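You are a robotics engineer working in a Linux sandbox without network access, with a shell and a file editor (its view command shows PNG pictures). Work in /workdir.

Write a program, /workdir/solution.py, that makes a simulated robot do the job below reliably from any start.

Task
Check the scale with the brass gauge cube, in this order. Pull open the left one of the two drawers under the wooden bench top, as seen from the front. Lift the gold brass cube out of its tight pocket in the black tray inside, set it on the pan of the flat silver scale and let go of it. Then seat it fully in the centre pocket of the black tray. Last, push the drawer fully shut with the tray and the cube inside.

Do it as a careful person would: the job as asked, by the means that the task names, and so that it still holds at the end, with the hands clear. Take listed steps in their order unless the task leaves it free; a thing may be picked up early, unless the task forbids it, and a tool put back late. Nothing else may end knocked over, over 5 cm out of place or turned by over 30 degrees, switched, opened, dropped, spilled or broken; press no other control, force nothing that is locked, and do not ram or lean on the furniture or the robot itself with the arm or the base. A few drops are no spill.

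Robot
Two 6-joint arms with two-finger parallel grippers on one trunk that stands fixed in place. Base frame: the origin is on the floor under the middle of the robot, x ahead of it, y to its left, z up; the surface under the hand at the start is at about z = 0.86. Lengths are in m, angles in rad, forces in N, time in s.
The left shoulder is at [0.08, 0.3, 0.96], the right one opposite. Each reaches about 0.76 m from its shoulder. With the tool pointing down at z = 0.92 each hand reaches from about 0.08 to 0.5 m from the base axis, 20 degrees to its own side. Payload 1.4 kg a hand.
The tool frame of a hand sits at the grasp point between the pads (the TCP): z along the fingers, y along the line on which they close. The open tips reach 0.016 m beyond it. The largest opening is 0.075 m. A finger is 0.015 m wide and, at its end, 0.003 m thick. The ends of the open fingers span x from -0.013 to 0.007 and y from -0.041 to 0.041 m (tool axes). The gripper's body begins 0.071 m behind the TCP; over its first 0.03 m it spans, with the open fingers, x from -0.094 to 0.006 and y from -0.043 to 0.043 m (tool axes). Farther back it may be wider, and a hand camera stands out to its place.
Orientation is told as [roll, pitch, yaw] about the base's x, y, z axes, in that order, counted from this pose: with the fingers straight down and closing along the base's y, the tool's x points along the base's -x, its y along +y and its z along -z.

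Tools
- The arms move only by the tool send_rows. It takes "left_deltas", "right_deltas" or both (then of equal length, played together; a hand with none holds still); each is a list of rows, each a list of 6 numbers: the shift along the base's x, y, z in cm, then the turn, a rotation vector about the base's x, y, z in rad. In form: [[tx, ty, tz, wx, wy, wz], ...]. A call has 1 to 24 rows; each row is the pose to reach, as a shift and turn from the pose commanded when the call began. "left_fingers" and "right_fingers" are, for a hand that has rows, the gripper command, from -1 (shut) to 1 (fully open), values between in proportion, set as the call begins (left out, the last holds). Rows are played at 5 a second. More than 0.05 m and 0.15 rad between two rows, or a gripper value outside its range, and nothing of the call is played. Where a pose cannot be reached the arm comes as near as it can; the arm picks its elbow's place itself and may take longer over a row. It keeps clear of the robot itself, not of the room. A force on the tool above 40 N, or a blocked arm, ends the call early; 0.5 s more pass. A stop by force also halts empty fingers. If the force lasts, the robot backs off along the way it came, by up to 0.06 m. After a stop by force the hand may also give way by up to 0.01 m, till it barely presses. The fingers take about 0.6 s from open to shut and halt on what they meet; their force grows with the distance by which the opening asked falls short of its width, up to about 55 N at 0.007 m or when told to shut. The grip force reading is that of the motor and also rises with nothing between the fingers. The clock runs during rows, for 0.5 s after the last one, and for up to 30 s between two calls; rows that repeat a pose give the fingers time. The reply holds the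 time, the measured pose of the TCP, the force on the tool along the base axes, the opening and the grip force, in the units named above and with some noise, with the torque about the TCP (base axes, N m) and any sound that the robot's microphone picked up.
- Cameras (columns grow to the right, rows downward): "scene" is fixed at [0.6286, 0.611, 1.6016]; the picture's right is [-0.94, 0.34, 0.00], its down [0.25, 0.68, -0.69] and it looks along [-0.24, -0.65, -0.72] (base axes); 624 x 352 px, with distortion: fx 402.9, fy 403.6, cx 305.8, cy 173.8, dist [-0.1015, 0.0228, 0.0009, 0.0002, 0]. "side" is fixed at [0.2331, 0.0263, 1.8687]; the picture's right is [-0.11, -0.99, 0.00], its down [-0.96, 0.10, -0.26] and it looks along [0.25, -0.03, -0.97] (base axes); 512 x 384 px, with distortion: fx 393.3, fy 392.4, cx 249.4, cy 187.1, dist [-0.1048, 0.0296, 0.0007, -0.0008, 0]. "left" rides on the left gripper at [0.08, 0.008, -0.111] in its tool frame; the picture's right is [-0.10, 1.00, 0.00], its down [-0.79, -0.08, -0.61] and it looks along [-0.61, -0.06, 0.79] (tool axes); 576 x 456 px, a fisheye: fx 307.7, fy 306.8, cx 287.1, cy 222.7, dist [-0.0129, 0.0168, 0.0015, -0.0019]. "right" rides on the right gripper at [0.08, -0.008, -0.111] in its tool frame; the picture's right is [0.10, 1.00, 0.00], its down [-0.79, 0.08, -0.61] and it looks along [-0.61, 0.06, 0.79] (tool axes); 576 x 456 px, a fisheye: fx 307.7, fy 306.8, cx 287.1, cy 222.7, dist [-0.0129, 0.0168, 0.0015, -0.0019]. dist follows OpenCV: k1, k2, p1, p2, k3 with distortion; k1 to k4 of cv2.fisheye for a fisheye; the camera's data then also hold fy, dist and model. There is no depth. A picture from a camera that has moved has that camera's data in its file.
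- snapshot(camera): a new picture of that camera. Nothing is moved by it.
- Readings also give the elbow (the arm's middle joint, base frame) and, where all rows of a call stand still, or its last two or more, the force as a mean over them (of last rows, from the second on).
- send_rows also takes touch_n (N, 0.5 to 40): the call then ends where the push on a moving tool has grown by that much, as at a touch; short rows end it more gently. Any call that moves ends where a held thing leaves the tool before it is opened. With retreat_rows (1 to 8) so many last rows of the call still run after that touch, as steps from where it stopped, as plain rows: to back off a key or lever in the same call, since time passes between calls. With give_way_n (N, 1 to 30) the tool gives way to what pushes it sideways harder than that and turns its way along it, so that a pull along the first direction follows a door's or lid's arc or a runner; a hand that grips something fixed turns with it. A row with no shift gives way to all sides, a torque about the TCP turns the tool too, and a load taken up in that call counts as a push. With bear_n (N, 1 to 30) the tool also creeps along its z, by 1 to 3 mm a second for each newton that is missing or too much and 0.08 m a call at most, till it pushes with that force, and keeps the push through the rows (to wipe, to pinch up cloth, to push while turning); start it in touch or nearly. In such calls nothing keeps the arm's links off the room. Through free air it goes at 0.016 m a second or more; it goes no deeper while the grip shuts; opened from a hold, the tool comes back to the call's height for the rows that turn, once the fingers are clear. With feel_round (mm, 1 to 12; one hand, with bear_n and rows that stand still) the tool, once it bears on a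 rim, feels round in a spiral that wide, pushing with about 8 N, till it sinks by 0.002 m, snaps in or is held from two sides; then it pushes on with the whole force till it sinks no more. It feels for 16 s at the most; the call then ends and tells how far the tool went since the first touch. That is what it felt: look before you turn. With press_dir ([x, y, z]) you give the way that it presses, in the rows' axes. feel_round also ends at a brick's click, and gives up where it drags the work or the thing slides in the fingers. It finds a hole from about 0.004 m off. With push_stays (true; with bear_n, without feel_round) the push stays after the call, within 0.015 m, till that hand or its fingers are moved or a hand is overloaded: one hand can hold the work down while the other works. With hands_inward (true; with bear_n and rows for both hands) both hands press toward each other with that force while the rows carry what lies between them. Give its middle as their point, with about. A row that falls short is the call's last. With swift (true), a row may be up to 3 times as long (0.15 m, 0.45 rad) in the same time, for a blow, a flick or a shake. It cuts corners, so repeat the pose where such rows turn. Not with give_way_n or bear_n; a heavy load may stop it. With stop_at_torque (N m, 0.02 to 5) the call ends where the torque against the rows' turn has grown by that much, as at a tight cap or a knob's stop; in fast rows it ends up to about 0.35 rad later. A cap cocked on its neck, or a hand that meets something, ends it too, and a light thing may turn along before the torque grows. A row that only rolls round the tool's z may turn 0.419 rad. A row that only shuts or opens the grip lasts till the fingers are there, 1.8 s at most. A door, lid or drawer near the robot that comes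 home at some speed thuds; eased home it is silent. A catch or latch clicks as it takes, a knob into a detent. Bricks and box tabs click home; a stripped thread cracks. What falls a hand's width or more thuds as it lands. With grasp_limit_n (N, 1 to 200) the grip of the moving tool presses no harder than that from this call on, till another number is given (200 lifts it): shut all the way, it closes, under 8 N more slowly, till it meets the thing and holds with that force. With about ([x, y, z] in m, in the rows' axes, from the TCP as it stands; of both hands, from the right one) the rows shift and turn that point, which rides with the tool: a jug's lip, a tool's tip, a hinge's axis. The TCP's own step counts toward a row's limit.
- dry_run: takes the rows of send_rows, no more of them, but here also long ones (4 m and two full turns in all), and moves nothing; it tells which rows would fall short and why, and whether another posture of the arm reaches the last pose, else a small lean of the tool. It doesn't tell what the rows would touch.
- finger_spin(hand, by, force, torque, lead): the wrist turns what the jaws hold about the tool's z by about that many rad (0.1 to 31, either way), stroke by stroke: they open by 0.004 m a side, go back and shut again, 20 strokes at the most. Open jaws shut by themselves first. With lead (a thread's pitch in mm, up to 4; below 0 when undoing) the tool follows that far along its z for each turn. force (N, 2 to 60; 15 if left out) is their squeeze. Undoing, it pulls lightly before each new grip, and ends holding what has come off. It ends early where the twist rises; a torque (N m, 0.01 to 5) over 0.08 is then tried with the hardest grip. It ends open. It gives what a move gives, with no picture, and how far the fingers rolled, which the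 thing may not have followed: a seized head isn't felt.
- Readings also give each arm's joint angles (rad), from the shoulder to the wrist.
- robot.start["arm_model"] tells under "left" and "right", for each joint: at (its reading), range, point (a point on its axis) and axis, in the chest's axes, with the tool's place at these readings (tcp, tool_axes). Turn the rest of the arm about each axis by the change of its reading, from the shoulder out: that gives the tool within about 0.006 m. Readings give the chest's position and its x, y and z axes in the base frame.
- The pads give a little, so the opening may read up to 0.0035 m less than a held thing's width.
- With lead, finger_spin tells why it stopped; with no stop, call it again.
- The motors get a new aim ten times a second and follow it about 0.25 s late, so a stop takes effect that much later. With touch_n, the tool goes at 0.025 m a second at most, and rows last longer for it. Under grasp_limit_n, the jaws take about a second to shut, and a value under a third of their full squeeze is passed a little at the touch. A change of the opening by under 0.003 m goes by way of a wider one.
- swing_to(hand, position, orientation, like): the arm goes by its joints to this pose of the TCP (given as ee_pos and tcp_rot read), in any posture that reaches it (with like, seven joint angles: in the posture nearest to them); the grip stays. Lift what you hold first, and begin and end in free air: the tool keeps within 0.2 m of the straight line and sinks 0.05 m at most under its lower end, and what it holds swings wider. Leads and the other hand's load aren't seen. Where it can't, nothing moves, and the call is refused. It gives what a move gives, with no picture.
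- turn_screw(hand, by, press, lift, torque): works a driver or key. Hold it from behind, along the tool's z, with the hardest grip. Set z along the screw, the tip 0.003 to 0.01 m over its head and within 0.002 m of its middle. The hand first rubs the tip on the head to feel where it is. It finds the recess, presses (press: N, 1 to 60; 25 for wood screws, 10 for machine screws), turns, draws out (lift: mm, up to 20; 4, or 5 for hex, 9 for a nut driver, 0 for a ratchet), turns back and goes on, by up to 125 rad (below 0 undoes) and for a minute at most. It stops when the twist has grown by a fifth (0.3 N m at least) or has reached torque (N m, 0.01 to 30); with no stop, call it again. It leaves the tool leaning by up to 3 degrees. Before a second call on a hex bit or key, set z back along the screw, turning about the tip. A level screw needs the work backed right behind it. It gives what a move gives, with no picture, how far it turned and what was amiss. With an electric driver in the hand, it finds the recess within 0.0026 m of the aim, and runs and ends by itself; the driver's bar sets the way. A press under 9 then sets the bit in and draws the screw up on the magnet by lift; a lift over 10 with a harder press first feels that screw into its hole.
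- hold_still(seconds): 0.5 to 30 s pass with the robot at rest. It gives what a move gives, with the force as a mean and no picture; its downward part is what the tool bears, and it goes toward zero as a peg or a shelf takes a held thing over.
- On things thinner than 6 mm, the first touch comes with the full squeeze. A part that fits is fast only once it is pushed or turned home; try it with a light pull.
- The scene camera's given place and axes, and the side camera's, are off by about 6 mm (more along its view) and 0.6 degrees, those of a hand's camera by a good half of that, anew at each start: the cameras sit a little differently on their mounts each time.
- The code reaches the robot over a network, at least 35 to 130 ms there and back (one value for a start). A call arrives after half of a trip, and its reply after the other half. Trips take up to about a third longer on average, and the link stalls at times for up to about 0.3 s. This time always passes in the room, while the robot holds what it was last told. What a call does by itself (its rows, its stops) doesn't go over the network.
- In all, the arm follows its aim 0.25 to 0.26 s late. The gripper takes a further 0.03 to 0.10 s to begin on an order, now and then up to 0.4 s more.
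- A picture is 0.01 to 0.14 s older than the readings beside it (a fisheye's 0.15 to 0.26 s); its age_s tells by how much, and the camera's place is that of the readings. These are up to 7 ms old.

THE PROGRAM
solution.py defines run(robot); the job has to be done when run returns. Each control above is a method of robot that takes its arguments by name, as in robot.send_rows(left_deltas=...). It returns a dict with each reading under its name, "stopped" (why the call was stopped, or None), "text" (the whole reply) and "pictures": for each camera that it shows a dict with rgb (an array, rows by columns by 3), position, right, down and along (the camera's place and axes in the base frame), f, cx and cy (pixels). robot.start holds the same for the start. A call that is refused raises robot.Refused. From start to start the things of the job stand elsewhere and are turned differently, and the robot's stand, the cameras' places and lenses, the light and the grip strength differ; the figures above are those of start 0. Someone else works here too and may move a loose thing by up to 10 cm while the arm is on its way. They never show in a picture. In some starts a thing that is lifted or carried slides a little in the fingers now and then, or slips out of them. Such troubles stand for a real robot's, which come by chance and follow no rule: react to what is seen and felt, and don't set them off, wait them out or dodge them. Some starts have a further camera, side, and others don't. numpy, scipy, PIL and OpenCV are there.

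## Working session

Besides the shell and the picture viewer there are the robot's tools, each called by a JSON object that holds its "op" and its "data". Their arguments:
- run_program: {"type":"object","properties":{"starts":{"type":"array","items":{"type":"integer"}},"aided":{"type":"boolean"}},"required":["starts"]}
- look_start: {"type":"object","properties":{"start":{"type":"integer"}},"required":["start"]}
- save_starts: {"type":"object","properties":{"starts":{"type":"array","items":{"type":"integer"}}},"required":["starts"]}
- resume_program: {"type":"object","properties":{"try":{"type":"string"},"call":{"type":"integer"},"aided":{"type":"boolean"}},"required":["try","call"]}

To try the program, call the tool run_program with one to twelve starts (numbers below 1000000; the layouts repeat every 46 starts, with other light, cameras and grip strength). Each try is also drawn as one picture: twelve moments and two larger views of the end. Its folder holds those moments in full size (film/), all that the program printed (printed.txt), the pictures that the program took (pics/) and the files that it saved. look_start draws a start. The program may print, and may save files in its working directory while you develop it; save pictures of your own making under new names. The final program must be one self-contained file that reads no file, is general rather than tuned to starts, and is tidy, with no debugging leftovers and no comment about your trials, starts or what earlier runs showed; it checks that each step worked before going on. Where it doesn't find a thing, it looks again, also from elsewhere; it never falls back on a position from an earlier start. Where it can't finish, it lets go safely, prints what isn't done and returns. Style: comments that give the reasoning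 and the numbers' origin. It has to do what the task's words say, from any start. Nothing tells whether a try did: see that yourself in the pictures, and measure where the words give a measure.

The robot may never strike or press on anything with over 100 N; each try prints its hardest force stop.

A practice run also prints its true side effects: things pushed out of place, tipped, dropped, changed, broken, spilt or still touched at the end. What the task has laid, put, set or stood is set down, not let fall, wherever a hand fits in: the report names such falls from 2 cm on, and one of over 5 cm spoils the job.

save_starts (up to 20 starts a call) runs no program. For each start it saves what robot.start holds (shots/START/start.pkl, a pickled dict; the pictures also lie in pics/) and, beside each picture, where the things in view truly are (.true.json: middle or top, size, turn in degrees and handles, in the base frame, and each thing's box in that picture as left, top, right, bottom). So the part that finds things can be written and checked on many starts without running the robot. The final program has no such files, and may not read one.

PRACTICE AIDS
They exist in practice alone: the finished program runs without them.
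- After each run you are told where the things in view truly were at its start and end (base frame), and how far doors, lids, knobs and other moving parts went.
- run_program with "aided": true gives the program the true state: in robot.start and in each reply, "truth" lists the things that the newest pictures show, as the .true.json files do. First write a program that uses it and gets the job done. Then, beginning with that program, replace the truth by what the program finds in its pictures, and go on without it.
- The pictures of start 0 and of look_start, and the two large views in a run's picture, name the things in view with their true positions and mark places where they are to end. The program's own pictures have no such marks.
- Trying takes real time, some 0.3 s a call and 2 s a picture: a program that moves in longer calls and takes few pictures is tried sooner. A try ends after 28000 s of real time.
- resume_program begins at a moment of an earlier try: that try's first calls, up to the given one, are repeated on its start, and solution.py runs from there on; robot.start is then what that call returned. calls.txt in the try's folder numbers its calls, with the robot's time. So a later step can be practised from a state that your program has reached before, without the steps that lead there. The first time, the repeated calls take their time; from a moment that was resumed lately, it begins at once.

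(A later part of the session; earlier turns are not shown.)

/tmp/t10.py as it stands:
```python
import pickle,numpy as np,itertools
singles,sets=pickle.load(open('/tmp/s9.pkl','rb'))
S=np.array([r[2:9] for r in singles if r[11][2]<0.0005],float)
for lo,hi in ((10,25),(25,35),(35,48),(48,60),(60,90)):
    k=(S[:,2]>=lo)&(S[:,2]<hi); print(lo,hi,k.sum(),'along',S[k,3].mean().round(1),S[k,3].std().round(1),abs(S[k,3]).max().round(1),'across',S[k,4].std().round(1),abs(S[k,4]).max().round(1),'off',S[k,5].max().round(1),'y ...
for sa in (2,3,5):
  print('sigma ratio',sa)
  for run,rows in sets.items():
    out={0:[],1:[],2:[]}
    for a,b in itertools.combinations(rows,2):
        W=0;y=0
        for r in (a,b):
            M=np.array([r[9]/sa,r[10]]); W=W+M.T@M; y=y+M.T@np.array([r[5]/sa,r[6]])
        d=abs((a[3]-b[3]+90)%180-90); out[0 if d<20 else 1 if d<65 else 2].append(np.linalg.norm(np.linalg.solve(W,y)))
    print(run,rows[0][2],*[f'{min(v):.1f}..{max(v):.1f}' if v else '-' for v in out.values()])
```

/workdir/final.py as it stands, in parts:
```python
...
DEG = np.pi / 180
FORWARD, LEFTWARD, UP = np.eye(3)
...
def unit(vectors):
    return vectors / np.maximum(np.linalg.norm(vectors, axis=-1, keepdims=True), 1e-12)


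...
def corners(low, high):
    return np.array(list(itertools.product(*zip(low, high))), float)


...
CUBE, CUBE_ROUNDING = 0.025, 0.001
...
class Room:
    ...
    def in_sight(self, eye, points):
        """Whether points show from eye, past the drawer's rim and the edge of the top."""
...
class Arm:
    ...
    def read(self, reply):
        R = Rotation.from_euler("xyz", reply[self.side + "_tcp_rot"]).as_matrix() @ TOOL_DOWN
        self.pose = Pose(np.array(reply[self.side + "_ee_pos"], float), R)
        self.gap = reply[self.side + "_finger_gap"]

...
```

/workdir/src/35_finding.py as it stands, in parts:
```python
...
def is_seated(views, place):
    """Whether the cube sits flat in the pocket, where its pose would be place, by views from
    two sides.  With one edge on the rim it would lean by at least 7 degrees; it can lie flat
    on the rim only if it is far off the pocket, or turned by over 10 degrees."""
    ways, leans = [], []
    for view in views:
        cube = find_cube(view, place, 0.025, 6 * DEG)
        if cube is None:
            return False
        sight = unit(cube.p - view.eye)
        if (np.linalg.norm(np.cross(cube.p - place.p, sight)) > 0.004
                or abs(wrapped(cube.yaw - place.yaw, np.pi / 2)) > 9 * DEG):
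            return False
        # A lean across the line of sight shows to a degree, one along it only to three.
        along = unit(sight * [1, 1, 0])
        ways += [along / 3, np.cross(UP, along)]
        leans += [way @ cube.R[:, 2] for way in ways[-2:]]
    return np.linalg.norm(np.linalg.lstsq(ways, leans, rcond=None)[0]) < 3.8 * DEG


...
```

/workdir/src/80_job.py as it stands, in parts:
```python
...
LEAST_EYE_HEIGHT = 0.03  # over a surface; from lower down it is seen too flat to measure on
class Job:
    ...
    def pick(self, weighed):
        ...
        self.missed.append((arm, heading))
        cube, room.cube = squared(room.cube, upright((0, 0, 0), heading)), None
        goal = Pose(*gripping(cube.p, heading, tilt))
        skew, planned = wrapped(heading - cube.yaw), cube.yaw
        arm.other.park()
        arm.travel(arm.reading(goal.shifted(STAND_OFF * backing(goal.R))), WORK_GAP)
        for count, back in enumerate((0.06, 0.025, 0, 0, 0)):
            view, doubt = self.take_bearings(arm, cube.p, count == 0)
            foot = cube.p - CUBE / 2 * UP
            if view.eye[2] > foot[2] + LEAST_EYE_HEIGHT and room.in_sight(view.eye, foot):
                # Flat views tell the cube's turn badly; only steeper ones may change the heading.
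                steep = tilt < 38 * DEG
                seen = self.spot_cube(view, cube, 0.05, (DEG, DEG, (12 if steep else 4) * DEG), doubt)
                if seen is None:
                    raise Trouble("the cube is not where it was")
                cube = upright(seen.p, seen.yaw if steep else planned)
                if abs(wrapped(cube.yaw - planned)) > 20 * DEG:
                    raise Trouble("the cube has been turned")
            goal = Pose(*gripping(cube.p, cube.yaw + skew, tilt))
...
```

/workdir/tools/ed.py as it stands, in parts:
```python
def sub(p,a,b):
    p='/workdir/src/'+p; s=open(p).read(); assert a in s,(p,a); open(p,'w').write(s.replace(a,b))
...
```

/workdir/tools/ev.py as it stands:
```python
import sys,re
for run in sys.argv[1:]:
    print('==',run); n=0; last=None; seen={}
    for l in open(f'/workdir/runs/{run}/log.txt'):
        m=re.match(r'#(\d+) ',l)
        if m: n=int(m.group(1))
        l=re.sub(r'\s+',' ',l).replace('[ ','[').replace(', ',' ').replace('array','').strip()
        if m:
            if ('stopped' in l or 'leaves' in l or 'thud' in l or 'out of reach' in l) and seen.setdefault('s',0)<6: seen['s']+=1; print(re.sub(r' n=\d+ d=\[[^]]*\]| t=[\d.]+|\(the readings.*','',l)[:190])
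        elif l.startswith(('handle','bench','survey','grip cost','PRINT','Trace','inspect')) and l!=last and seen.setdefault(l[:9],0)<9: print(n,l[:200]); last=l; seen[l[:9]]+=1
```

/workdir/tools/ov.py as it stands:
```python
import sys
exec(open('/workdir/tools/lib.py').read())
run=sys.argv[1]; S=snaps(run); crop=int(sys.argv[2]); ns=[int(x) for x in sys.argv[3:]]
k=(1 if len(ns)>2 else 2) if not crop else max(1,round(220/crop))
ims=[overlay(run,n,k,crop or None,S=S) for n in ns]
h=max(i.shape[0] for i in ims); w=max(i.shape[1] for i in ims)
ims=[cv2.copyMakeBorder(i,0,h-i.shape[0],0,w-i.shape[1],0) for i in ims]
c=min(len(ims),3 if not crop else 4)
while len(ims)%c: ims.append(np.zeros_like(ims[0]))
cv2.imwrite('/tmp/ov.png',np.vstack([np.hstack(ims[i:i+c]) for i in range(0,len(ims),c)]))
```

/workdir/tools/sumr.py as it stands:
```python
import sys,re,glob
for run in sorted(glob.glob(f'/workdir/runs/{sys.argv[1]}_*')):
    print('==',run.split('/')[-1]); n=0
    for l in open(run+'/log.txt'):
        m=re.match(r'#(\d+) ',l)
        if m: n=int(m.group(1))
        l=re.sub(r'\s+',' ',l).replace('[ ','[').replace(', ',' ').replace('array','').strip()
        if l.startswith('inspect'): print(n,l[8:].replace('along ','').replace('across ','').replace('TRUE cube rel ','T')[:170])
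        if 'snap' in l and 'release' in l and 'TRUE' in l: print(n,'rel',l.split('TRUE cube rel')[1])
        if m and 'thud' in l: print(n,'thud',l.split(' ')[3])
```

```bash
cd /workdir && python3 tools/ev.py 038_start17 038_start30 038_start32 | grep -v "grip cost\|inspect" | cut -c1-170; grep "^#2[0-9] snap\|^#3[0-9] snap\|   spot" runs/038_start17/log.txt | head -22 | cut -c1-120;  python3 tools/ov.py 038_start17 0 18 23 25 27 30 34
```

```text
== 038_start17
3 bench err [5. -16. 0.] yaw -0.5 lean [0. 0. 0.]
6 handle err [-2. -9. -5.] yaw -0.5 lean [-1.2 -1.4 1. ]
8 handle err [-2. -12. -7.] yaw -0.5 lean [-0.9 -0.3 0.5]
16 PRINT Done: open the left drawer.
18 survey opening 0.409 true 0.4097 tray (([-268.1 -147.1]) -1) scale None ['err [10. 7. -0.] yaw -0.5 lean [-0.6 -0.4 1.5]']
20 survey opening 0.409 true 0.4097 tray (([-268.1 -147.1]) -1) scale [129.8 -184.3] ['err [-4. 8. 1.] yaw -0.5 lean [-0.6 -0.7 -0. ]']
23 PRINT Setback: the cube is not where it was.
25 survey opening 0.409 true 0.4097 tray (([-272.9 -144.8]) -1) scale [129.8 -184.3] ['err [6. 7. -15.] yaw -0.5 lean [-1.6 2. -0.8]']
34 PRINT Setback: the cube is not where it was.
38 survey opening 0.409 true 0.4097 tray (([-275.1 -147.9]) 0) scale [129.8 -184.3] ['err [0. 4. -10.] yaw -0.5 lean [-0.8 2. -1.1]']
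116 PRINT Done: set the cube on the scale.
200 PRINT Done: seat the cube in the centre pocket.
210 PRINT Done: shut the drawer.
== 038_start30
4 bench err [-18. 9. 0.] yaw 0.5 lean [0. 0. 0.]
7 handle err [-7. 11. -9.] yaw 0.5 lean [-1.3 1.7 -0.2]
10 handle err [-5. 14. -6.] yaw 0.5 lean [-0.8 2.1 -0.4]
17 PRINT Done: open the left drawer.
19 survey opening 0.368 true 0.3741 tray (([-205.  17.9]) 0) scale None ['err [-5. 10. -5.] yaw 0.5 lean [1.7 2.1 1.5]']
21 survey opening 0.368 true 0.3741 tray (([-205.  17.9]) 0) scale [129.9 -182.5] ['err [-2. 9. 0.] yaw 0.5 lean [-0.5 1.3 1.1]']
24 PRINT Setback: the tray has been moved.
26 survey opening 0.368 true 0.3741 tray (([-228.6 6. ]) -1) scale [129.9 -182.5] ['err [-18. -21. -6.] yaw 0.5 lean [1.7 -1. -0. ]']
80 PRINT Setback: the scale has been moved.
98 PRINT Done: set the cube on the scale.
186 PRINT Done: seat the cube in the centre pocket.
194 PRINT Done: shut the drawer.
== 038_start32
3 bench err [-5. 17. 0.] yaw 1.0 lean [0. 0. 0.]
6 handle err [-23. 10. 3.] yaw 1.0 lean [-0.1 0.8 1.2]
9 handle err [-25. 11. 5.] yaw 1.0 lean [1.1 1.8 1. ]
16 PRINT Done: open the left drawer.
18 survey opening 0.409 true 0.4063 tray (([-66.6 -151.2]) 1) scale None ['err [-3. -9. 5.] yaw 1.0 lean [2.5 1.9 -3.6]']
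20 survey opening 0.409 true 0.4063 tray (([-66.6 -151.2]) 1) scale [127.6 -202.9] ['err [-9. -12. 5.] yaw 1.0 lean [3.2 0.6 0.4]']
#28 r grip<slide_drawer<make_room p=[0.2988 -0.0871 0.7741] F=[-0.7 -1.4 -0.3] gap=0.0748/0.2 ["right hand out of reach approached as far as the arm can: row 1 (row 1: th
32 survey opening 0.433 true 0.4297 tray (([-88.3 -152.2]) 2) scale [127.6 -202.9] ['err [-3. -13. 2.] yaw 1.0 lean [2.8 2.3 -3.5]']
35 PRINT Setback: the tray has been moved.
37 survey opening 0.433 true 0.4297 tray (([-82.4 -149. ]) -1) scale [127.6 -202.9] ['err [20. -4. -12.] yaw 1.0 lean [-1. -0.2 2.5]']
71 PRINT Done: set the cube on the scale.
#88 r withdraw<pick p=[0.5911 -0.2115 0.9844] F=[-0.5 0.5 -1.4] gap=0.0/0.0 stopped in row 5 (right hand): the held thing left the tool; the commanded pose is now the mea
89 PRINT Setback: the cube has slipped out of the fingers.
91 survey opening 0.433 true 0.4297 tray (([-82.4 -149. ]) -1) scale [130.4 -200.4] ['err [8. -17. -6.] yaw 1.0 lean [-2. -0. 1.3]']
139 PRINT Done: seat the cube in the centre pocket.
151 PRINT Done: shut the drawer.
   spot [-41.4 -42.5  12. ] yaw 1.1 lean [-0.1  0.2]
#20 snap left survey<find_missing
#23 snap right take_bearings<pick TRUE cube rel [-42. -42.  12.] yaw 0.0 tilt 0
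   spot None
#25 snap right survey<find_missing TRUE cube rel [-42. -42.  12.] yaw 0.0 tilt 0
   spot [-37.2 -42.9  10.8] yaw -1.2 lean [-0.5 -0.9]
#27 snap right take_bearings<pick TRUE cube rel [-42. -42.  12.] yaw 0.0 tilt 0
   spot [-41.1 -42.7  14.4] yaw 0.9 lean [-2.2 -0.7]
#29 snap right take_bearings<pick TRUE cube rel [-42. -42.  12.] yaw 0.0 tilt 0
   spot [-30.4 -42.2  17.8] yaw -0.7 lean [-0.6 -0.2]
#31 snap right take_bearings<pick TRUE cube rel [-42. -42.  12.] yaw 0.0 tilt 0
   spot [-19.  -43.4  17.4] yaw -0.7 lean [ 2.2 -0.8]
#34 snap right take_bearings<pick TRUE cube rel [-42. -42.  12.] yaw 0.0 tilt 0
   spot None
#38 snap right survey<find_missing TRUE cube rel [-42. -42.  12.] yaw 0.0 tilt 0
   spot [-38.5 -42.5  11.4] yaw 0.3 lean [-0.  -0.6]
   spot [-41.6 -42.2  13.2] yaw 0.5 lean [-0.1 -0.6]
   spot [-39.  -42.3   8.7] yaw 1.4 lean [-1.8  0.5]
   spot [117.6  89.6   9.2] yaw 0.5 lean [ 0. -0.]
   spot [122.3  88.5   5.9] yaw 1.5 lean [-0.4 -1. ]
   spot [119.8  91.9   4.9] yaw 2.1 lean [-0.2 -1.4]
   spot [119.4  92.    5.4] yaw 2.0 lean [-0.2 -1.9]Traceback (most recent call last):
  File "/workdir/tools/ov.py", line 5, in <module>
    ims=[overlay(run,n,k,crop or None,S=S) for n in ns]
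         ~~~~~~~^^^^^^^^^^^^^^^^^^^^^^^^^^
  File "<string>", line 43, in overlay
KeyError: 30
```

View /tmp/ov.png

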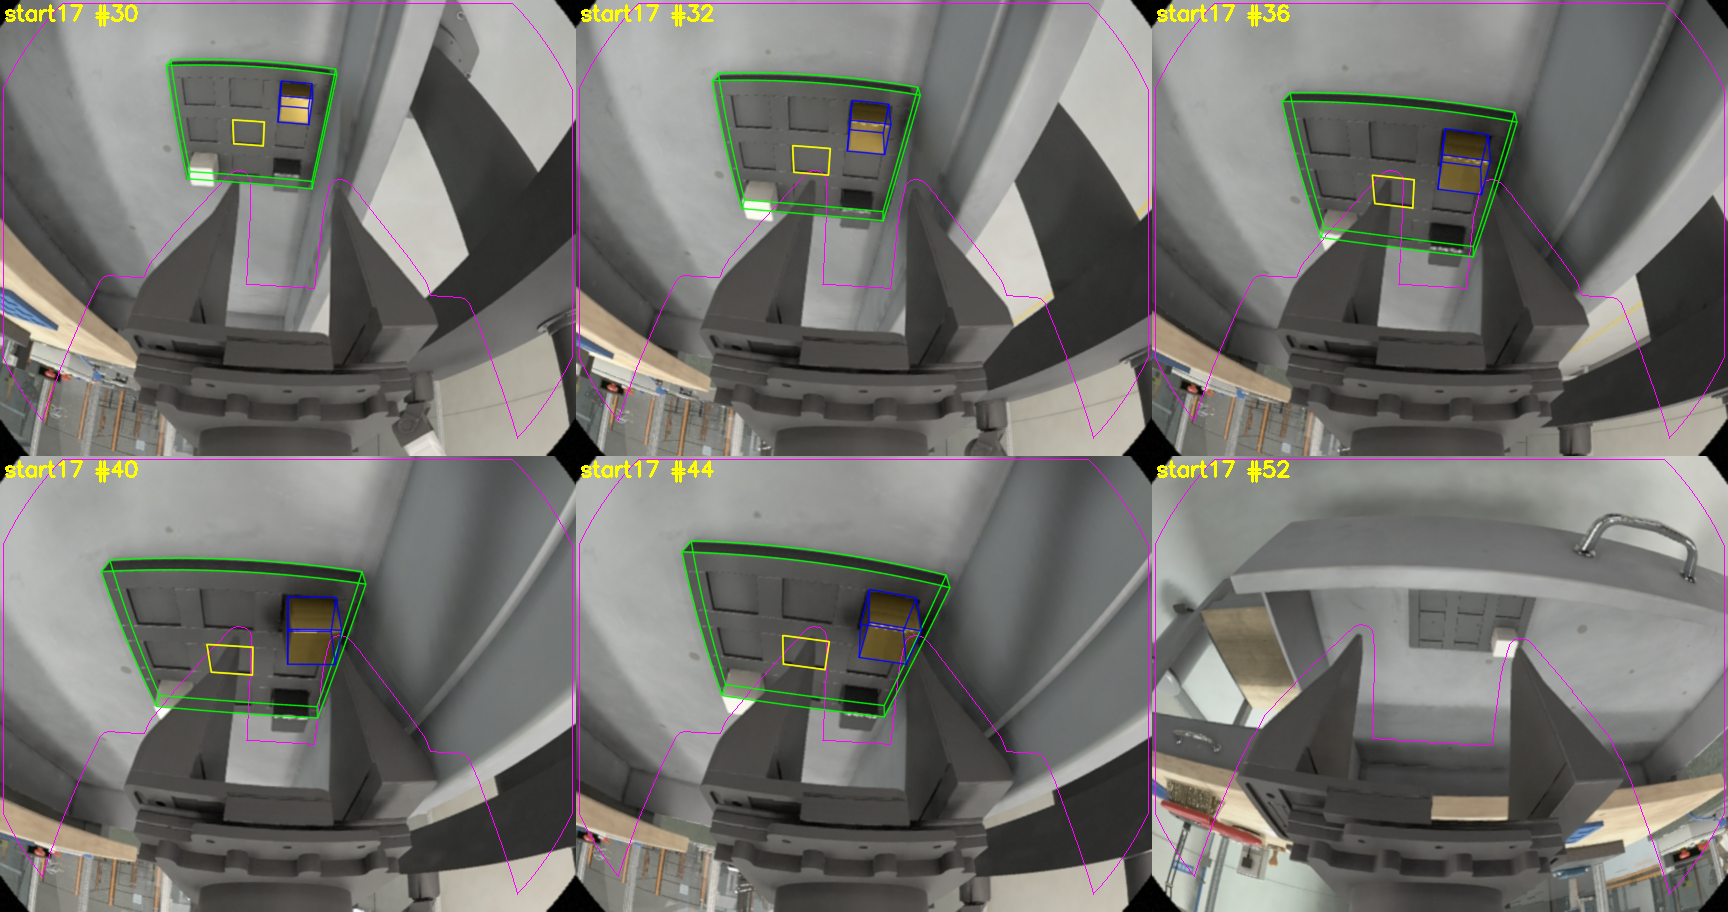

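```bash
cd /workdir && grep -A2 "^#\(23\|27\|29\|31\|34\) snap" runs/038_start17/log.txt | grep "bearings drift" | cut -c1-100;  python3 tools/ov.py 038_start17 0 23 27 29 31 34 && python3 -c "
import cv2; i=cv2.imread('/tmp/ov.png'); cv2.imwrite('/tmp/ov.png',cv2.resize(i,None,fx=.8,fy=.8,interpolation=cv2.INTER_AREA))"
```

```text
   bearings drift [ 3.7 -8.5  3.1] lean [ 0.7  2.6 -0.9]  
   bearings drift [  5.3   1.9 -11.3] lean [ 0.8  2.9 -1.3]  
   bearings drift [-0.5 -1.9 -1.4] lean [ 1.5  2.7 -0.9]  
   bearings drift [ 0.5  0.5 -0.8] lean [ 1.3  2.4 -1.2]  
   bearings drift [ 0.5  1.7 -3.2] lean [ 1.4  0.7 -1.1]  
```

View /tmp/ov.png

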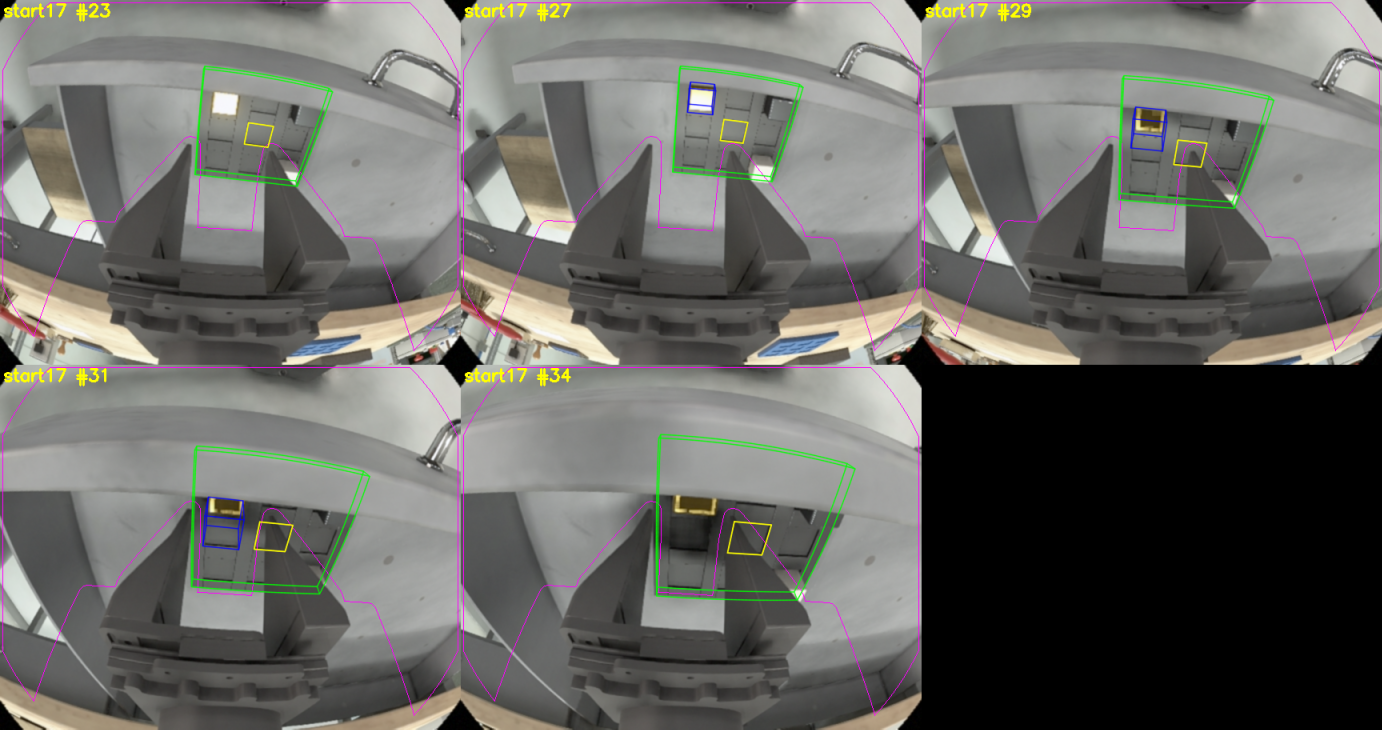

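```bash
cd /workdir && cat > /tmp/e.py <<'E'
exec(open('/workdir/tools/ed.py').read())
sub('80_job.py','''            foot = cube.p - CUBE / 2 * UP
            if view.eye[2] > foot[2] + LEAST_EYE_HEIGHT and room.in_sight(view.eye, foot):
''','''            # Where part of the cube may be hidden, the bearings alone lead to it.
            foot = cube.p + corners((-0.02, -0.02, -CUBE / 2), (0.02, 0.02, -CUBE / 2))
            if view.eye[2] > foot[0, 2] + LEAST_EYE_HEIGHT and room.in_sight(view.eye, foot).all():
''')
sub('35_finding.py','''        # A lean across the line of sight shows to a degree, one along it only to three.
        along = unit(sight * [1, 1, 0])
        ways += [along / 3, np.cross(UP, along)]
        leans += [way @ cube.R[:, 2] for way in ways[-2:]]
''','''        # A lean across the line of sight shows to a degree, one along it only to three; and
        # since the rim hides its foot, the cube seems to lean toward the camera by 1.5 degrees.
        along = unit(sight * [1, 1, 0])
        ways += [along / 3, np.cross(UP, along)]
        leans += [way @ (cube.R[:, 2] + 1.5 * DEG * along) for way in ways[-2:]]
''')
E
python3 /tmp/e.py; sh build.sh; sed -i 's/r\[5\]\/sa/(r[5]+1.5)\/sa/; s/for sa in (2,3,5)/for sa in (3,)/' /tmp/t10.py; python3 /tmp/t10.py | tail -6
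```

```text
029_start24 0 0.2..4.6 0.1..2.7 0.2..1.9
030_start22 7 - - -
032_start2 7 4.2..7.1 5.2..7.0 -
034_start22 7 3.2..7.8 4.9..8.5 4.9..8.3
036_start17 0 0.3..4.3 0.3..3.0 0.4..2.3
037_start22 0 0.2..2.8 0.2..1.3 0.2..1.4
```

{"op": "run_program", "data": {"starts": [34,35,36,37,38,39,40,41,42,43,44,45], "aided": true}}

```text
start 34: the program ran to its end; ended at 285 s after 167 calls; force stops 0; side effects: none; picture: runs/039_start34/film.png
truly, at the start (base frame, m): left inspection bench drawer middle [0.819, -0.016, 0.737], slid to 0.0 (shut 0.0, open 0.445); parts scale pan top [0.768, -0.2, 0.878], turned -90.0 degrees; parts scale tare button middle [0.664, -0.255, 0.879], slid to -0.0 (shut 0.0, open 0.002)
truly, at the end (base frame, m): left inspection bench drawer middle [0.819, -0.016, 0.737], slid to -0.0 (shut 0.0, open 0.445); brass cube middle [0.87, -0.164, 0.727], turned 126.0 degrees; parts scale pan top [0.768, -0.2, 0.878], turned -90.0 degrees
truly, parts that move: left inspection bench drawer slides from 0 (shut) to 445 (open) mm: 0 at the start, 0 to 363.8 on the way, -0 at the end; parts scale tare button slides from 0 (shut) to 2 (open) mm: -0 at the start, -0 to -0 on the way, -0 at the end; press ram slides from 0 (shut) to 38 (open) mm: -0 at the start, -0 to -0 on the way, -0 at the end; press lever turns from 0 (shut) to 90 (open) degrees: -0 at the start, -0 to -0 on the way, -0 at the end
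#108 Setback: the cube has slipped out of the fingers.
#166 Done: shut the drawer.

start 35: the program ran to its end; ended at 309 s after 171 calls; force stops 0; side effects: none; picture: runs/039_start35/film.png
truly, at the start (base frame, m): left inspection bench drawer middle [0.816, -0.131, 0.737], slid to 0.0 (shut 0.0, open 0.445); parts scale pan top [0.649, -0.225, 0.878], turned -135.0 degrees; parts scale tare button middle [0.537, -0.19, 0.879], slid to -0.0 (shut 0.0, open 0.002); hand brush middle [0.283, -0.467, 0.899], turned -132.0 degrees; parts scale middle [0.636, -0.212, 0.869], turned -135.0 degrees; inspection card middle [0.502, -0.601, 0.86], turned -131.0 degrees; right inspection bench drawer middle [0.315, -0.632, 0.737], slid to 0.0 (shut 0.0, open 0.445)
truly, at the end (base frame, m): left inspection bench drawer middle [0.816, -0.131, 0.737], slid to -0.0 (shut 0.0, open 0.445); brass cube middle [0.75, -0.15, 0.727], turned -135.0 degrees; parts scale pan top [0.649, -0.225, 0.878], turned -135.0 degrees; black sample tray middle centre pocket top [0.751, -0.151, 0.715], turned -135.0 degrees; hand brush middle [0.283, -0.467, 0.899], turned -132.0 degrees; inspection card middle [0.502, -0.601, 0.86], turned -131.0 degrees; right inspection bench drawer middle [0.315, -0.632, 0.737], slid to 0.0 (shut 0.0, open 0.445); microfibre cloth middle [0.096, -0.777, 0.863]; reject dish middle [0.431, -0.757, 0.881], turned -135.0 degrees
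truly, parts that move: left inspection bench drawer slides from 0 (shut) to 445 (open) mm: 0 at the start, 0 to 399.3 on the way, -0 at the end; parts scale tare button slides from 0 (shut) to 2 (open) mm: -0 at the start, -0 to -0 on the way, -0 at the end; right inspection bench drawer slides from 0 (shut) to 445 (open) mm: 0 at the start, 0 to 0 on the way, 0 at the end; press ram slides from 0 (shut) to 38 (open) mm: -0 at the start, -0 to -0 on the way, -0 at the end; press lever turns from 0 (shut) to 90 (open) degrees: -0 at the start, -0 to -0 on the way, -0 at the end
#39 Setback: the scale has been moved.
#78 Setback: the cube has slipped out of the fingers.
#104 Setback: the hand was stopped on its way to the cube.
#170 Done: shut the drawer.

start 36: the program ran to its end; ended at 275 s after 140 calls; force stops 0; side effects: none; picture: runs/039_start36/film.png
truly, at the start (base frame, m): left inspection bench drawer middle [0.851, -0.167, 0.737], slid to 0.0 (shut 0.0, open 0.445); parts scale pan top [0.684, -0.26, 0.878], turned -135.0 degrees; parts scale tare button middle [0.572, -0.226, 0.879], slid to -0.0 (shut 0.0, open 0.002); hand brush middle [0.318, -0.502, 0.899], turned -132.0 degrees; parts scale middle [0.672, -0.247, 0.869], turned -135.0 degrees
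truly, at the end (base frame, m): left inspection bench drawer middle [0.851, -0.167, 0.737], slid to -0.0 (shut 0.0, open 0.445); brass cube middle [0.859, -0.376, 0.727], turned -135.0 degrees; parts scale pan top [0.684, -0.26, 0.878], turned -135.0 degrees; hand brush middle [0.318, -0.502, 0.899], turned -132.0 degrees; inspection card middle [0.537, -0.636, 0.86], turned -131.0 degrees; right inspection bench drawer middle [0.35, -0.667, 0.737], slid to 0.0 (shut 0.0, open 0.445); parts scale tare button middle [0.572, -0.226, 0.879], slid to -0.0 (shut 0.0, open 0.002)
truly, parts that move: left inspection bench drawer slides from 0 (shut) to 445 (open) mm: 0 at the start, 0 to 442.4 on the way, -0 at the end; parts scale tare button slides from 0 (shut) to 2 (open) mm: -0 at the start, -0 to -0 on the way, -0 at the end; right inspection bench drawer slides from 0 (shut) to 445 (open) mm: 0 at the start, 0 to 0 on the way, 0 at the end; press ram slides from 0 (shut) to 38 (open) mm: -0 at the start, -0 to -0 on the way, -0 at the end; press lever turns from 0 (shut) to 90 (open) degrees: -0 at the start, -0 to -0 on the way, -0 at the end
#37 Setback: the tray has been moved.
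#139 Done: shut the drawer.

start 37: the program ran to its end; ended at 882 s after 571 calls; force stops 0; side effects: sample tray was pushed out of place; picture: runs/039_start37/film.png
truly, at the start (base frame, m): left inspection bench drawer middle [0.819, -0.016, 0.737], slid to 0.0 (shut 0.0, open 0.445); parts scale pan top [0.768, -0.2, 0.878], turned -90.0 degrees; parts scale tare button middle [0.664, -0.255, 0.879], slid to -0.0 (shut 0.0, open 0.002)
truly, at the end (base frame, m): left inspection bench drawer middle [0.44, -0.016, 0.737], slid to 0.3795 (shut 0.0, open 0.445); brass cube middle [0.395, 0.015, 0.727], turned 100.0 degrees; parts scale pan top [0.768, -0.2, 0.878], turned -90.0 degrees; black sample tray middle centre pocket top [0.395, 0.017, 0.715], turned -79.0 degrees
truly, parts that move: left inspection bench drawer slides from 0 (shut) to 445 (open) mm: 0 at the start, 0 to 379.9 on the way, 379.5 at the end; parts scale tare button slides from 0 (shut) to 2 (open) mm: -0 at the start, -0 to -0 on the way, -0 at the end; press ram slides from 0 (shut) to 38 (open) mm: -0 at the start, -0 to -0 on the way, -0 at the end; press lever turns from 0 (shut) to 90 (open) degrees: -0 at the start, -0 to -0 on the way, -0 at the end
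#322 Setback: the tray is not where it was.
#326 Setback: the tray has been moved.
#332 Setback: the tray is not where it was.
#336 Setback: the tray is not where it was.
#346 Setback: the tray is not where it was.
#354 Setback: the tray has been moved.
#570 Not done, since it was not seen to have worked: seat the cube in the centre pocket; shut the drawer.

start 38: the program ran to its end; ended at 343 s after 197 calls; force stops 0; side effects: none; picture: runs/039_start38/film.png
truly, at the start (base frame, m): left inspection bench drawer middle [0.819, 0.184, 0.737], slid to 0.0 (shut 0.0, open 0.445); parts scale pan top [0.768, 0.0, 0.878], turned -90.0 degrees; hand brush middle [0.68, -0.43, 0.899], turned -87.0 degrees; parts scale tare button middle [0.664, -0.055, 0.879], slid to -0.0 (shut 0.0, open 0.002)
truly, at the end (base frame, m): left inspection bench drawer middle [0.819, 0.184, 0.737], slid to -0.0 (shut 0.0, open 0.445); brass cube middle [0.782, -0.063, 0.727], turned 2.0 degrees; parts scale pan top [0.768, 0.0, 0.878], turned -90.0 degrees
truly, parts that move: left inspection bench drawer slides from 0 (shut) to 445 (open) mm: 0 at the start, 0 to 373.8 on the way, -0 at the end; parts scale tare button slides from 0 (shut) to 2 (open) mm: -0 at the start, -0 to -0 on the way, -0 at the end; press ram slides from 0 (shut) to 38 (open) mm: -0 at the start, -0 to -0 on the way, -0 at the end; press lever turns from 0 (shut) to 90 (open) degrees: -0 at the start, -0 to -0 on the way, -0 at the end
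#196 Done: shut the drawer.

start 39: the program ran to its end; ended at 575 s after 348 calls; force stops 0; side effects: none; picture: runs/039_start39/film.png
truly, at the start (base frame, m): left inspection bench drawer middle [0.869, 0.034, 0.737], slid to 0.0 (shut 0.0, open 0.445); parts scale pan top [0.818, -0.15, 0.878], turned -90.0 degrees; parts scale tare button middle [0.714, -0.205, 0.879], slid to -0.0 (shut 0.0, open 0.002)
truly, at the end (base frame, m): left inspection bench drawer middle [0.869, 0.034, 0.737], slid to -0.0 (shut 0.0, open 0.445); brass cube middle [0.878, -0.094, 0.727], turned 5.0 degrees; parts scale pan top [0.818, -0.15, 0.878], turned -90.0 degrees
truly, parts that move: left inspection bench drawer slides from 0 (shut) to 445 (open) mm: 0 at the start, 0 to 416.2 on the way, -0 at the end; parts scale tare button slides from 0 (shut) to 2 (open) mm: -0 at the start, -0 to -0 on the way, -0 at the end; press ram slides from 0 (shut) to 38 (open) mm: -0 at the start, -0 to -0 on the way, -0 at the end; press lever turns from 0 (shut) to 90 (open) degrees: -0 at the start, -0 to -0 on the way, -0 at the end
#74 Setback: the cube has slipped out of the fingers.
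#347 Done: shut the drawer.

start 40: the program ran to its end; ended at 292 s after 167 calls; force stops 0; side effects: none; picture: runs/039_start40/film.png
truly, at the start (base frame, m): left inspection bench drawer middle [0.819, -0.016, 0.737], slid to 0.0 (shut 0.0, open 0.445); parts scale pan top [0.768, -0.2, 0.878], turned -90.0 degrees
truly, at the end (base frame, m): left inspection bench drawer middle [0.819, -0.016, 0.737], slid to -0.0 (shut 0.0, open 0.445); parts scale pan top [0.768, -0.2, 0.878], turned -90.0 degrees
truly, parts that move: left inspection bench drawer slides from 0 (shut) to 445 (open) mm: 0 at the start, 0 to 354.7 on the way, -0 at the end; parts scale tare button slides from 0 (shut) to 2 (open) mm: -0 at the start, -0 to -0 on the way, -0 at the end; press ram slides from 0 (shut) to 38 (open) mm: -0 at the start, -0 to -0 on the way, -0 at the end; press lever turns from 0 (shut) to 90 (open) degrees: -0 at the start, -0 to -0 on the way, -0 at the end
#111 Setback: the cube has slipped out of the fingers.
#166 Done: shut the drawer.

start 41: the program ran to its end; ended at 392 s after 231 calls; force stops 0; side effects: none; picture: runs/039_start41/film.png
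truly, at the start (base frame, m): left inspection bench drawer middle [0.819, 0.084, 0.737], slid to 0.0 (shut 0.0, open 0.445); parts scale pan top [0.768, -0.1, 0.878], turned -90.0 degrees; parts scale tare button middle [0.664, -0.155, 0.879], slid to -0.0 (shut 0.0, open 0.002); blue cube tray middle [0.74, 0.15, 0.865], turned -90.0 degrees; hand brush middle [0.68, -0.53, 0.899], turned -87.0 degrees; parts scale middle [0.75, -0.1, 0.869], turned -90.0 degrees
truly, at the end (base frame, m): left inspection bench drawer middle [0.819, 0.084, 0.737], slid to -0.0 (shut 0.0, open 0.445); brass cube middle [0.862, -0.072, 0.727], turned 88.0 degrees; parts scale pan top [0.768, -0.1, 0.878], turned -90.0 degrees
truly, parts that move: left inspection bench drawer slides from 0 (shut) to 445 (open) mm: 0 at the start, 0 to 345.1 on the way, -0 at the end; parts scale tare button slides from 0 (shut) to 2 (open) mm: -0 at the start, -0 to -0 on the way, -0 at the end; press ram slides from 0 (shut) to 38 (open) mm: -0 at the start, -0 to -0 on the way, -0 at the end; press lever turns from 0 (shut) to 90 (open) degrees: -0 at the start, -0 to -0 on the way, -0 at the end
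#230 Done: shut the drawer.

start 42: the program ran to its end; ended at 234 s after 127 calls; force stops 2, the hardest at 42 N; side effects: none; picture: runs/039_start42/film.png
truly, at the start (base frame, m): left inspection bench drawer middle [0.851, -0.167, 0.737], slid to 0.0 (shut 0.0, open 0.445); parts scale pan top [0.684, -0.26, 0.878], turned -135.0 degrees; parts scale tare button middle [0.572, -0.226, 0.879], slid to -0.0 (shut 0.0, open 0.002); hand brush middle [0.318, -0.502, 0.899], turned -132.0 degrees
truly, at the end (base frame, m): left inspection bench drawer middle [0.851, -0.167, 0.737], slid to -0.0 (shut 0.0, open 0.445); parts scale pan top [0.684, -0.26, 0.878], turned -135.0 degrees; hand brush middle [0.318, -0.502, 0.899], turned -132.0 degrees; inspection card middle [0.537, -0.636, 0.86], turned -131.0 degrees
truly, parts that move: left inspection bench drawer slides from 0 (shut) to 445 (open) mm: 0 at the start, 0 to 421.3 on the way, -0 at the end; parts scale tare button slides from 0 (shut) to 2 (open) mm: -0 at the start, -0 to -0 on the way, -0 at the end; right inspection bench drawer slides from 0 (shut) to 445 (open) mm: 0 at the start, 0 to 0 on the way, 0 at the end; press ram slides from 0 (shut) to 38 (open) mm: -0 at the start, -0 to -0 on the way, -0 at the end; press lever turns from 0 (shut) to 90 (open) degrees: -0 at the start, -0 to -0 on the way, -0 at the end
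#38 Setback: the cube has slipped out of the fingers.
#126 Done: shut the drawer.

start 43: the program ran to its end; ended at 257 s after 154 calls; force stops 0; side effects: none; picture: runs/039_start43/film.png
truly, at the start (base frame, m): left inspection bench drawer middle [0.819, -0.016, 0.737], slid to 0.0 (shut 0.0, open 0.445); parts scale pan top [0.768, -0.2, 0.878], turned -90.0 degrees; parts scale tare button middle [0.664, -0.255, 0.879], slid to -0.0 (shut 0.0, open 0.002)
truly, at the end (base frame, m): left inspection bench drawer middle [0.819, -0.016, 0.737], slid to -0.0 (shut 0.0, open 0.445); parts scale pan top [0.768, -0.2, 0.878], turned -90.0 degrees
truly, parts that move: left inspection bench drawer slides from 0 (shut) to 445 (open) mm: 0 at the start, 0 to 357.6 on the way, -0 at the end; parts scale tare button slides from 0 (shut) to 2 (open) mm: -0 at the start, -0 to -0 on the way, -0 at the end; press ram slides from 0 (shut) to 38 (open) mm: -0 at the start, -0 to -0 on the way, -0 at the end; press lever turns from 0 (shut) to 90 (open) degrees: -0 at the start, -0 to -0 on the way, -0 at the end
#153 Done: shut the drawer.

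start 44: the program ran to its end; ended at 384 s after 233 calls; force stops 2, the hardest at 42 N; side effects: none; picture: runs/039_start44/film.png
truly, at the start (base frame, m): left inspection bench drawer middle [0.851, -0.167, 0.737], slid to 0.0 (shut 0.0, open 0.445); parts scale pan top [0.684, -0.26, 0.878], turned -135.0 degrees; parts scale tare button middle [0.572, -0.226, 0.879], slid to -0.0 (shut 0.0, open 0.002); hand brush middle [0.318, -0.502, 0.899], turned -132.0 degrees; parts scale middle [0.672, -0.247, 0.869], turned -135.0 degrees; inspection card middle [0.537, -0.636, 0.86], turned -131.0 degrees; right inspection bench drawer middle [0.35, -0.667, 0.737], slid to 0.0 (shut 0.0, open 0.445)
truly, at the end (base frame, m): left inspection bench drawer middle [0.851, -0.167, 0.737], slid to -0.0 (shut 0.0, open 0.445); parts scale pan top [0.684, -0.26, 0.878], turned -135.0 degrees; hand brush middle [0.318, -0.502, 0.899], turned -132.0 degrees; inspection card middle [0.537, -0.636, 0.86], turned -131.0 degrees
truly, parts that move: left inspection bench drawer slides from 0 (shut) to 445 (open) mm: 0 at the start, 0 to 430.9 on the way, -0 at the end; parts scale tare button slides from 0 (shut) to 2 (open) mm: -0 at the start, -0 to -0 on the way, -0 at the end; right inspection bench drawer slides from 0 (shut) to 445 (open) mm: 0 at the start, 0 to 0 on the way, 0 at the end; press ram slides from 0 (shut) to 38 (open) mm: -0 at the start, -0 to -0 on the way, -0 at the end; press lever turns from 0 (shut) to 90 (open) degrees: -0 at the start, -0 to -0 on the way, -0 at the end
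#129 Setback: the cube has slipped out of the fingers.
#232 Done: shut the drawer.

start 45: the program ran to its end; ended at 305 s after 179 calls; force stops 0; side effects: none; picture: runs/039_start45/film.png
truly, at the start (base frame, m): left inspection bench drawer middle [0.819, -0.016, 0.737], slid to 0.0 (shut 0.0, open 0.445); parts scale pan top [0.768, -0.2, 0.878], turned -90.0 degrees; parts scale tare button middle [0.664, -0.255, 0.879], slid to -0.0 (shut 0.0, open 0.002)
truly, at the end (base frame, m): left inspection bench drawer middle [0.819, -0.016, 0.737], slid to -0.0 (shut 0.0, open 0.445); parts scale pan top [0.768, -0.2, 0.878], turned -90.0 degrees
truly, parts that move: left inspection bench drawer slides from 0 (shut) to 445 (open) mm: 0 at the start, 0 to 362 on the way, -0 at the end; parts scale tare button slides from 0 (shut) to 2 (open) mm: -0 at the start, -0 to -0 on the way, -0 at the end; press ram slides from 0 (shut) to 38 (open) mm: -0 at the start, -0 to -0 on the way, -0 at the end; press lever turns from 0 (shut) to 90 (open) degrees: -0 at the start, -0 to -0 on the way, -0 at the end
#122 Setback: the cube has slipped out of the fingers.
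#178 Done: shut the drawer.
```

```bash
cd /workdir; python3 tools/sumr.py 039 | sed 's/yaw //; s/tilt /t/; s/\. / /g'
```

```text
== 039_start34
53 rel  [-50 145 4.] -31.0 t0
89 rel  [-42 0 12.] 1.0 t0
108 thud travel<land<set_down
151 rel  [1 -0 12.] 35.0 t90
155 True az17 el43 r0.23 -1.5 2.3 off 0.8 | az-58 el45 r0.23 -1.3 -0.2 off 0.9 T[1 -0 12.] 35.0 t90
== 039_start35
57 rel  [4.2 8.5 12 ] -45.0 t0
78 thud travel<land<set_down
153 rel  [-1.4 0 12 ] 0.0 t180
157 True az18 el48 r0.24 -2.3 1.7 off 0.9 | az-76 el44 r0.21 -0.5 -3.1 off 0.6 T[-1.4 0 12 ] 0.0 t180
== 039_start36
74 rel  [-34.6 -34.6 12 ] -44.0 t0
123 rel  [-1.4 1.4 12 ] 0.0 t0
127 True az15 el43 r0.24 -2.9 2.5 off 1.8 | az57 el42 r0.26 -1.4 0.1 off 1.9 T[-1.4 1.4 12 ] 0.0 t0
== 039_start37
63 rel  [-70 -24 12.] -1.0 t0
114 rel  [-48 -2 12.] 0.0 t0
147 rel  [115 -203 4.] -30.0 t0
187 rel  [-0.1 -1 14 ] 1.0 t7
191 False az23 el39 r0.24 -17.0 6.4 off 4.3 | az-53 el40 r0.22 -4.4 -5.4 off 2.0 T[-0.1 -1 14 ] 1.0 t7
230 rel  [3.1 0.8 14 ] 0.0 t8
234 False az-37 el45 r0.25 -4.8 -5.4 off 2.9 | az67 el42 r0.21 -6.6 9.3 off 3.6 T[3.1 0.8 14 ] 0.0 t8
274 rel  [2 -0.1 14 ] 0.0 t7
278 False az85 el46 r0.21 -2.4 6.1 off 2.7 | az-3 el52 r0.19 -0.5 1.8 off 1.4 T[2 -0.1 14 ] 0.0 t7
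318 rel  [2.9 -1.2 14 ] 0.0 t8
360 False az11 el51 r0.20 -8.6 -0.4 off 4.4 | az102 el44 r0.21 -1.7 7.9 off 2.9 T[2.9 -1.2 14 ] 0.0 t8
404 rel  [-0.6 -4 14 ] 0.0 t8
408 False az-109 el39 r0.22 -7.2 -4.0 off 3.7 | az-21 el50 r0.21 -1.0 4.9 off 5.3 T[-0.6 -4 14 ] 0.0 t8
447 rel  [1.8 -1.3 14 ] 0.0 t7
451 False az-121 el40 r0.21 -4.3 -3.7 off 2.4 | az-34 el50 r0.22 -2.1 6.5 off 1.9 T[1.8 -1.3 14 ] 0.0 t7
487 rel  [1.8 -1.3 14 ] 0.0 t7
491 False az-92 el41 r0.23 -7.7 -0.4 off 2.5 | az-3 el50 r0.21 -2.0 5.3 off 2.5 T[1.8 -1.3 14 ] 0.0 t7
530 rel  [0.7 -2.1 14 ] 0.0 t7
534 False az-106 el40 r0.21 -5.7 -3.0 off 2.4 | az-17 el51 r0.21 -1.3 5.4 off 2.9 T[0.7 -2.1 14 ] 0.0 t7
570 rel  [-0.4 -2 12 ] -1.0 t0
== 039_start38
54 rel  [-37 37 12.] -15.0 t0
95 rel  [58.2 123 4 ] 24.0 t0
134 rel  [4 -0.1 14 ] 0.0 t8
139 False az2 el48 r0.30 -6.4 2.5 off 4.7 | az-82 el41 r0.20 -2.4 -5.2 off 4.2 T[4 -0.1 14 ] 0.0 t8
178 rel  [2 0.9 12 ] 0.0 t0
183 True az-56 el44 r0.23 0.1 0.1 off 1.7 | az-127 el41 r0.23 -2.5 -0.2 off 0.9 T[2 0.9 12 ] 0.0 t0
== 039_start39
55 rel  [85 115 4.] -25.0 t0
112 rel  [87 111 4.] -24.0 t90
149 rel  [-32 -39 12.] 1.0 t90
196 rel  [47 152 4.] 37.0 t90
240 rel  [1 -1 14.] 0.0 t97
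244 False az9 el44 r0.24 -0.7 6.9 off 1.6 | az-67 el43 r0.21 -5.8 2.8 off 1.6 T[1 -1 14.] 0.0 t97
285 rel  [0 1 14.] 3.0 t90
289 False az-47 el42 r0.21 -3.9 -5.0 off 1.3 | az42 el43 r0.24 -5.6 4.2 off 1.4 T[0 1 14.] 3.0 t90
331 rel  [2.1 0.8 12 ] 0.0 t90
335 True az-62 el42 r0.22 -1.1 0.4 off 1.6 | az12 el42 r0.24 -1.3 0.7 off 1.2 T[2.1 0.8 12 ] 0.0 t90
== 039_start40
55 rel  [-35 -17 12.] 14.0 t0
95 rel  [0 -128 4.] -22.0 t0
151 rel  [-1 1 12.] 3.0 t90
155 True az25 el43 r0.24 -2.3 0.5 off 0.4 | az117 el44 r0.21 -2.3 1.8 off 1.0 T[-1 1 12.] 3.0 t90
== 039_start41
57 rel  [-117 98 4.] -11.0 t0
91 rel  [-38 -40 12.] 15.0 t0
129 rel  [-38 130 4.] -31.0 t0
176 rel  [-22 0 15.] 8.0 t0
216 rel  [-0.9 -2 12 ] 0.0 t0
220 True az15 el44 r0.23 -2.0 2.5 off 1.3 | az-46 el45 r0.24 -1.1 -0.1 off 2.2 T[-0.9 -2 12 ] 0.0 t0
== 039_start42
73 rel  [-43.8 -29.7 12 ] -45.0 t0
111 rel  [0.7 -0.7 12 ] 0.0 t0
115 True az14 el43 r0.20 -1.6 2.2 off 0.3 | az74 el43 r0.24 -3.3 -0.2 off 0.3 T[0.7 -0.7 12 ] 0.0 t0
== 039_start43
59 rel  [-25 2 12.] 16.0 t0
102 rel  [74 -122 4.] 44.0 t0
139 rel  [0 0 12.] -1.0 t0
143 True az28 el43 r0.23 -1.2 0.2 off 0.3 | az-31 el45 r0.24 -0.3 -0.9 off 0.5 T[0 0 12.] -1.0 t0
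== 039_start44
56 rel  [-16.3 -10.6 12 ] 44.0 t0
103 rel  [1.4 -0 14 ] 0.0 t7
107 False az16 el40 r0.21 -6.4 2.7 off 2.6 | az76 el43 r0.23 -2.9 7.1 off 2.4 T[1.4 -0 14 ] 0.0 t7
135 False az3 el40 r0.21 -7.2 2.6 off 7.3 | az75 el38 r0.24 -5.8 10.1 off 9.6 T[8.5 -0.1 15 ] 1.0 t11
174 rel  [-50.1 -117.9 4 ] 9.0 t0
217 rel  [-1.4 -1.4 12 ] -1.0 t0
221 True az76 el43 r0.23 -1.8 -1.9 off 1.2 | az0 el45 r0.21 -1.9 0.8 off 1.3 T[-1.4 -1.4 12 ] -1.0 t0
== 039_start45
55 rel  [-22 -2 12.] 15.0 t0
96 rel  [79 -129 4.] -17.0 t0
164 rel  [-1 1 12.] 0.0 t0
168 True az17 el47 r0.23 -2.8 2.2 off 1.0 | az108 el45 r0.20 -2.3 0.9 off 1.5 T[-1 1 12.] 0.0 t0
```

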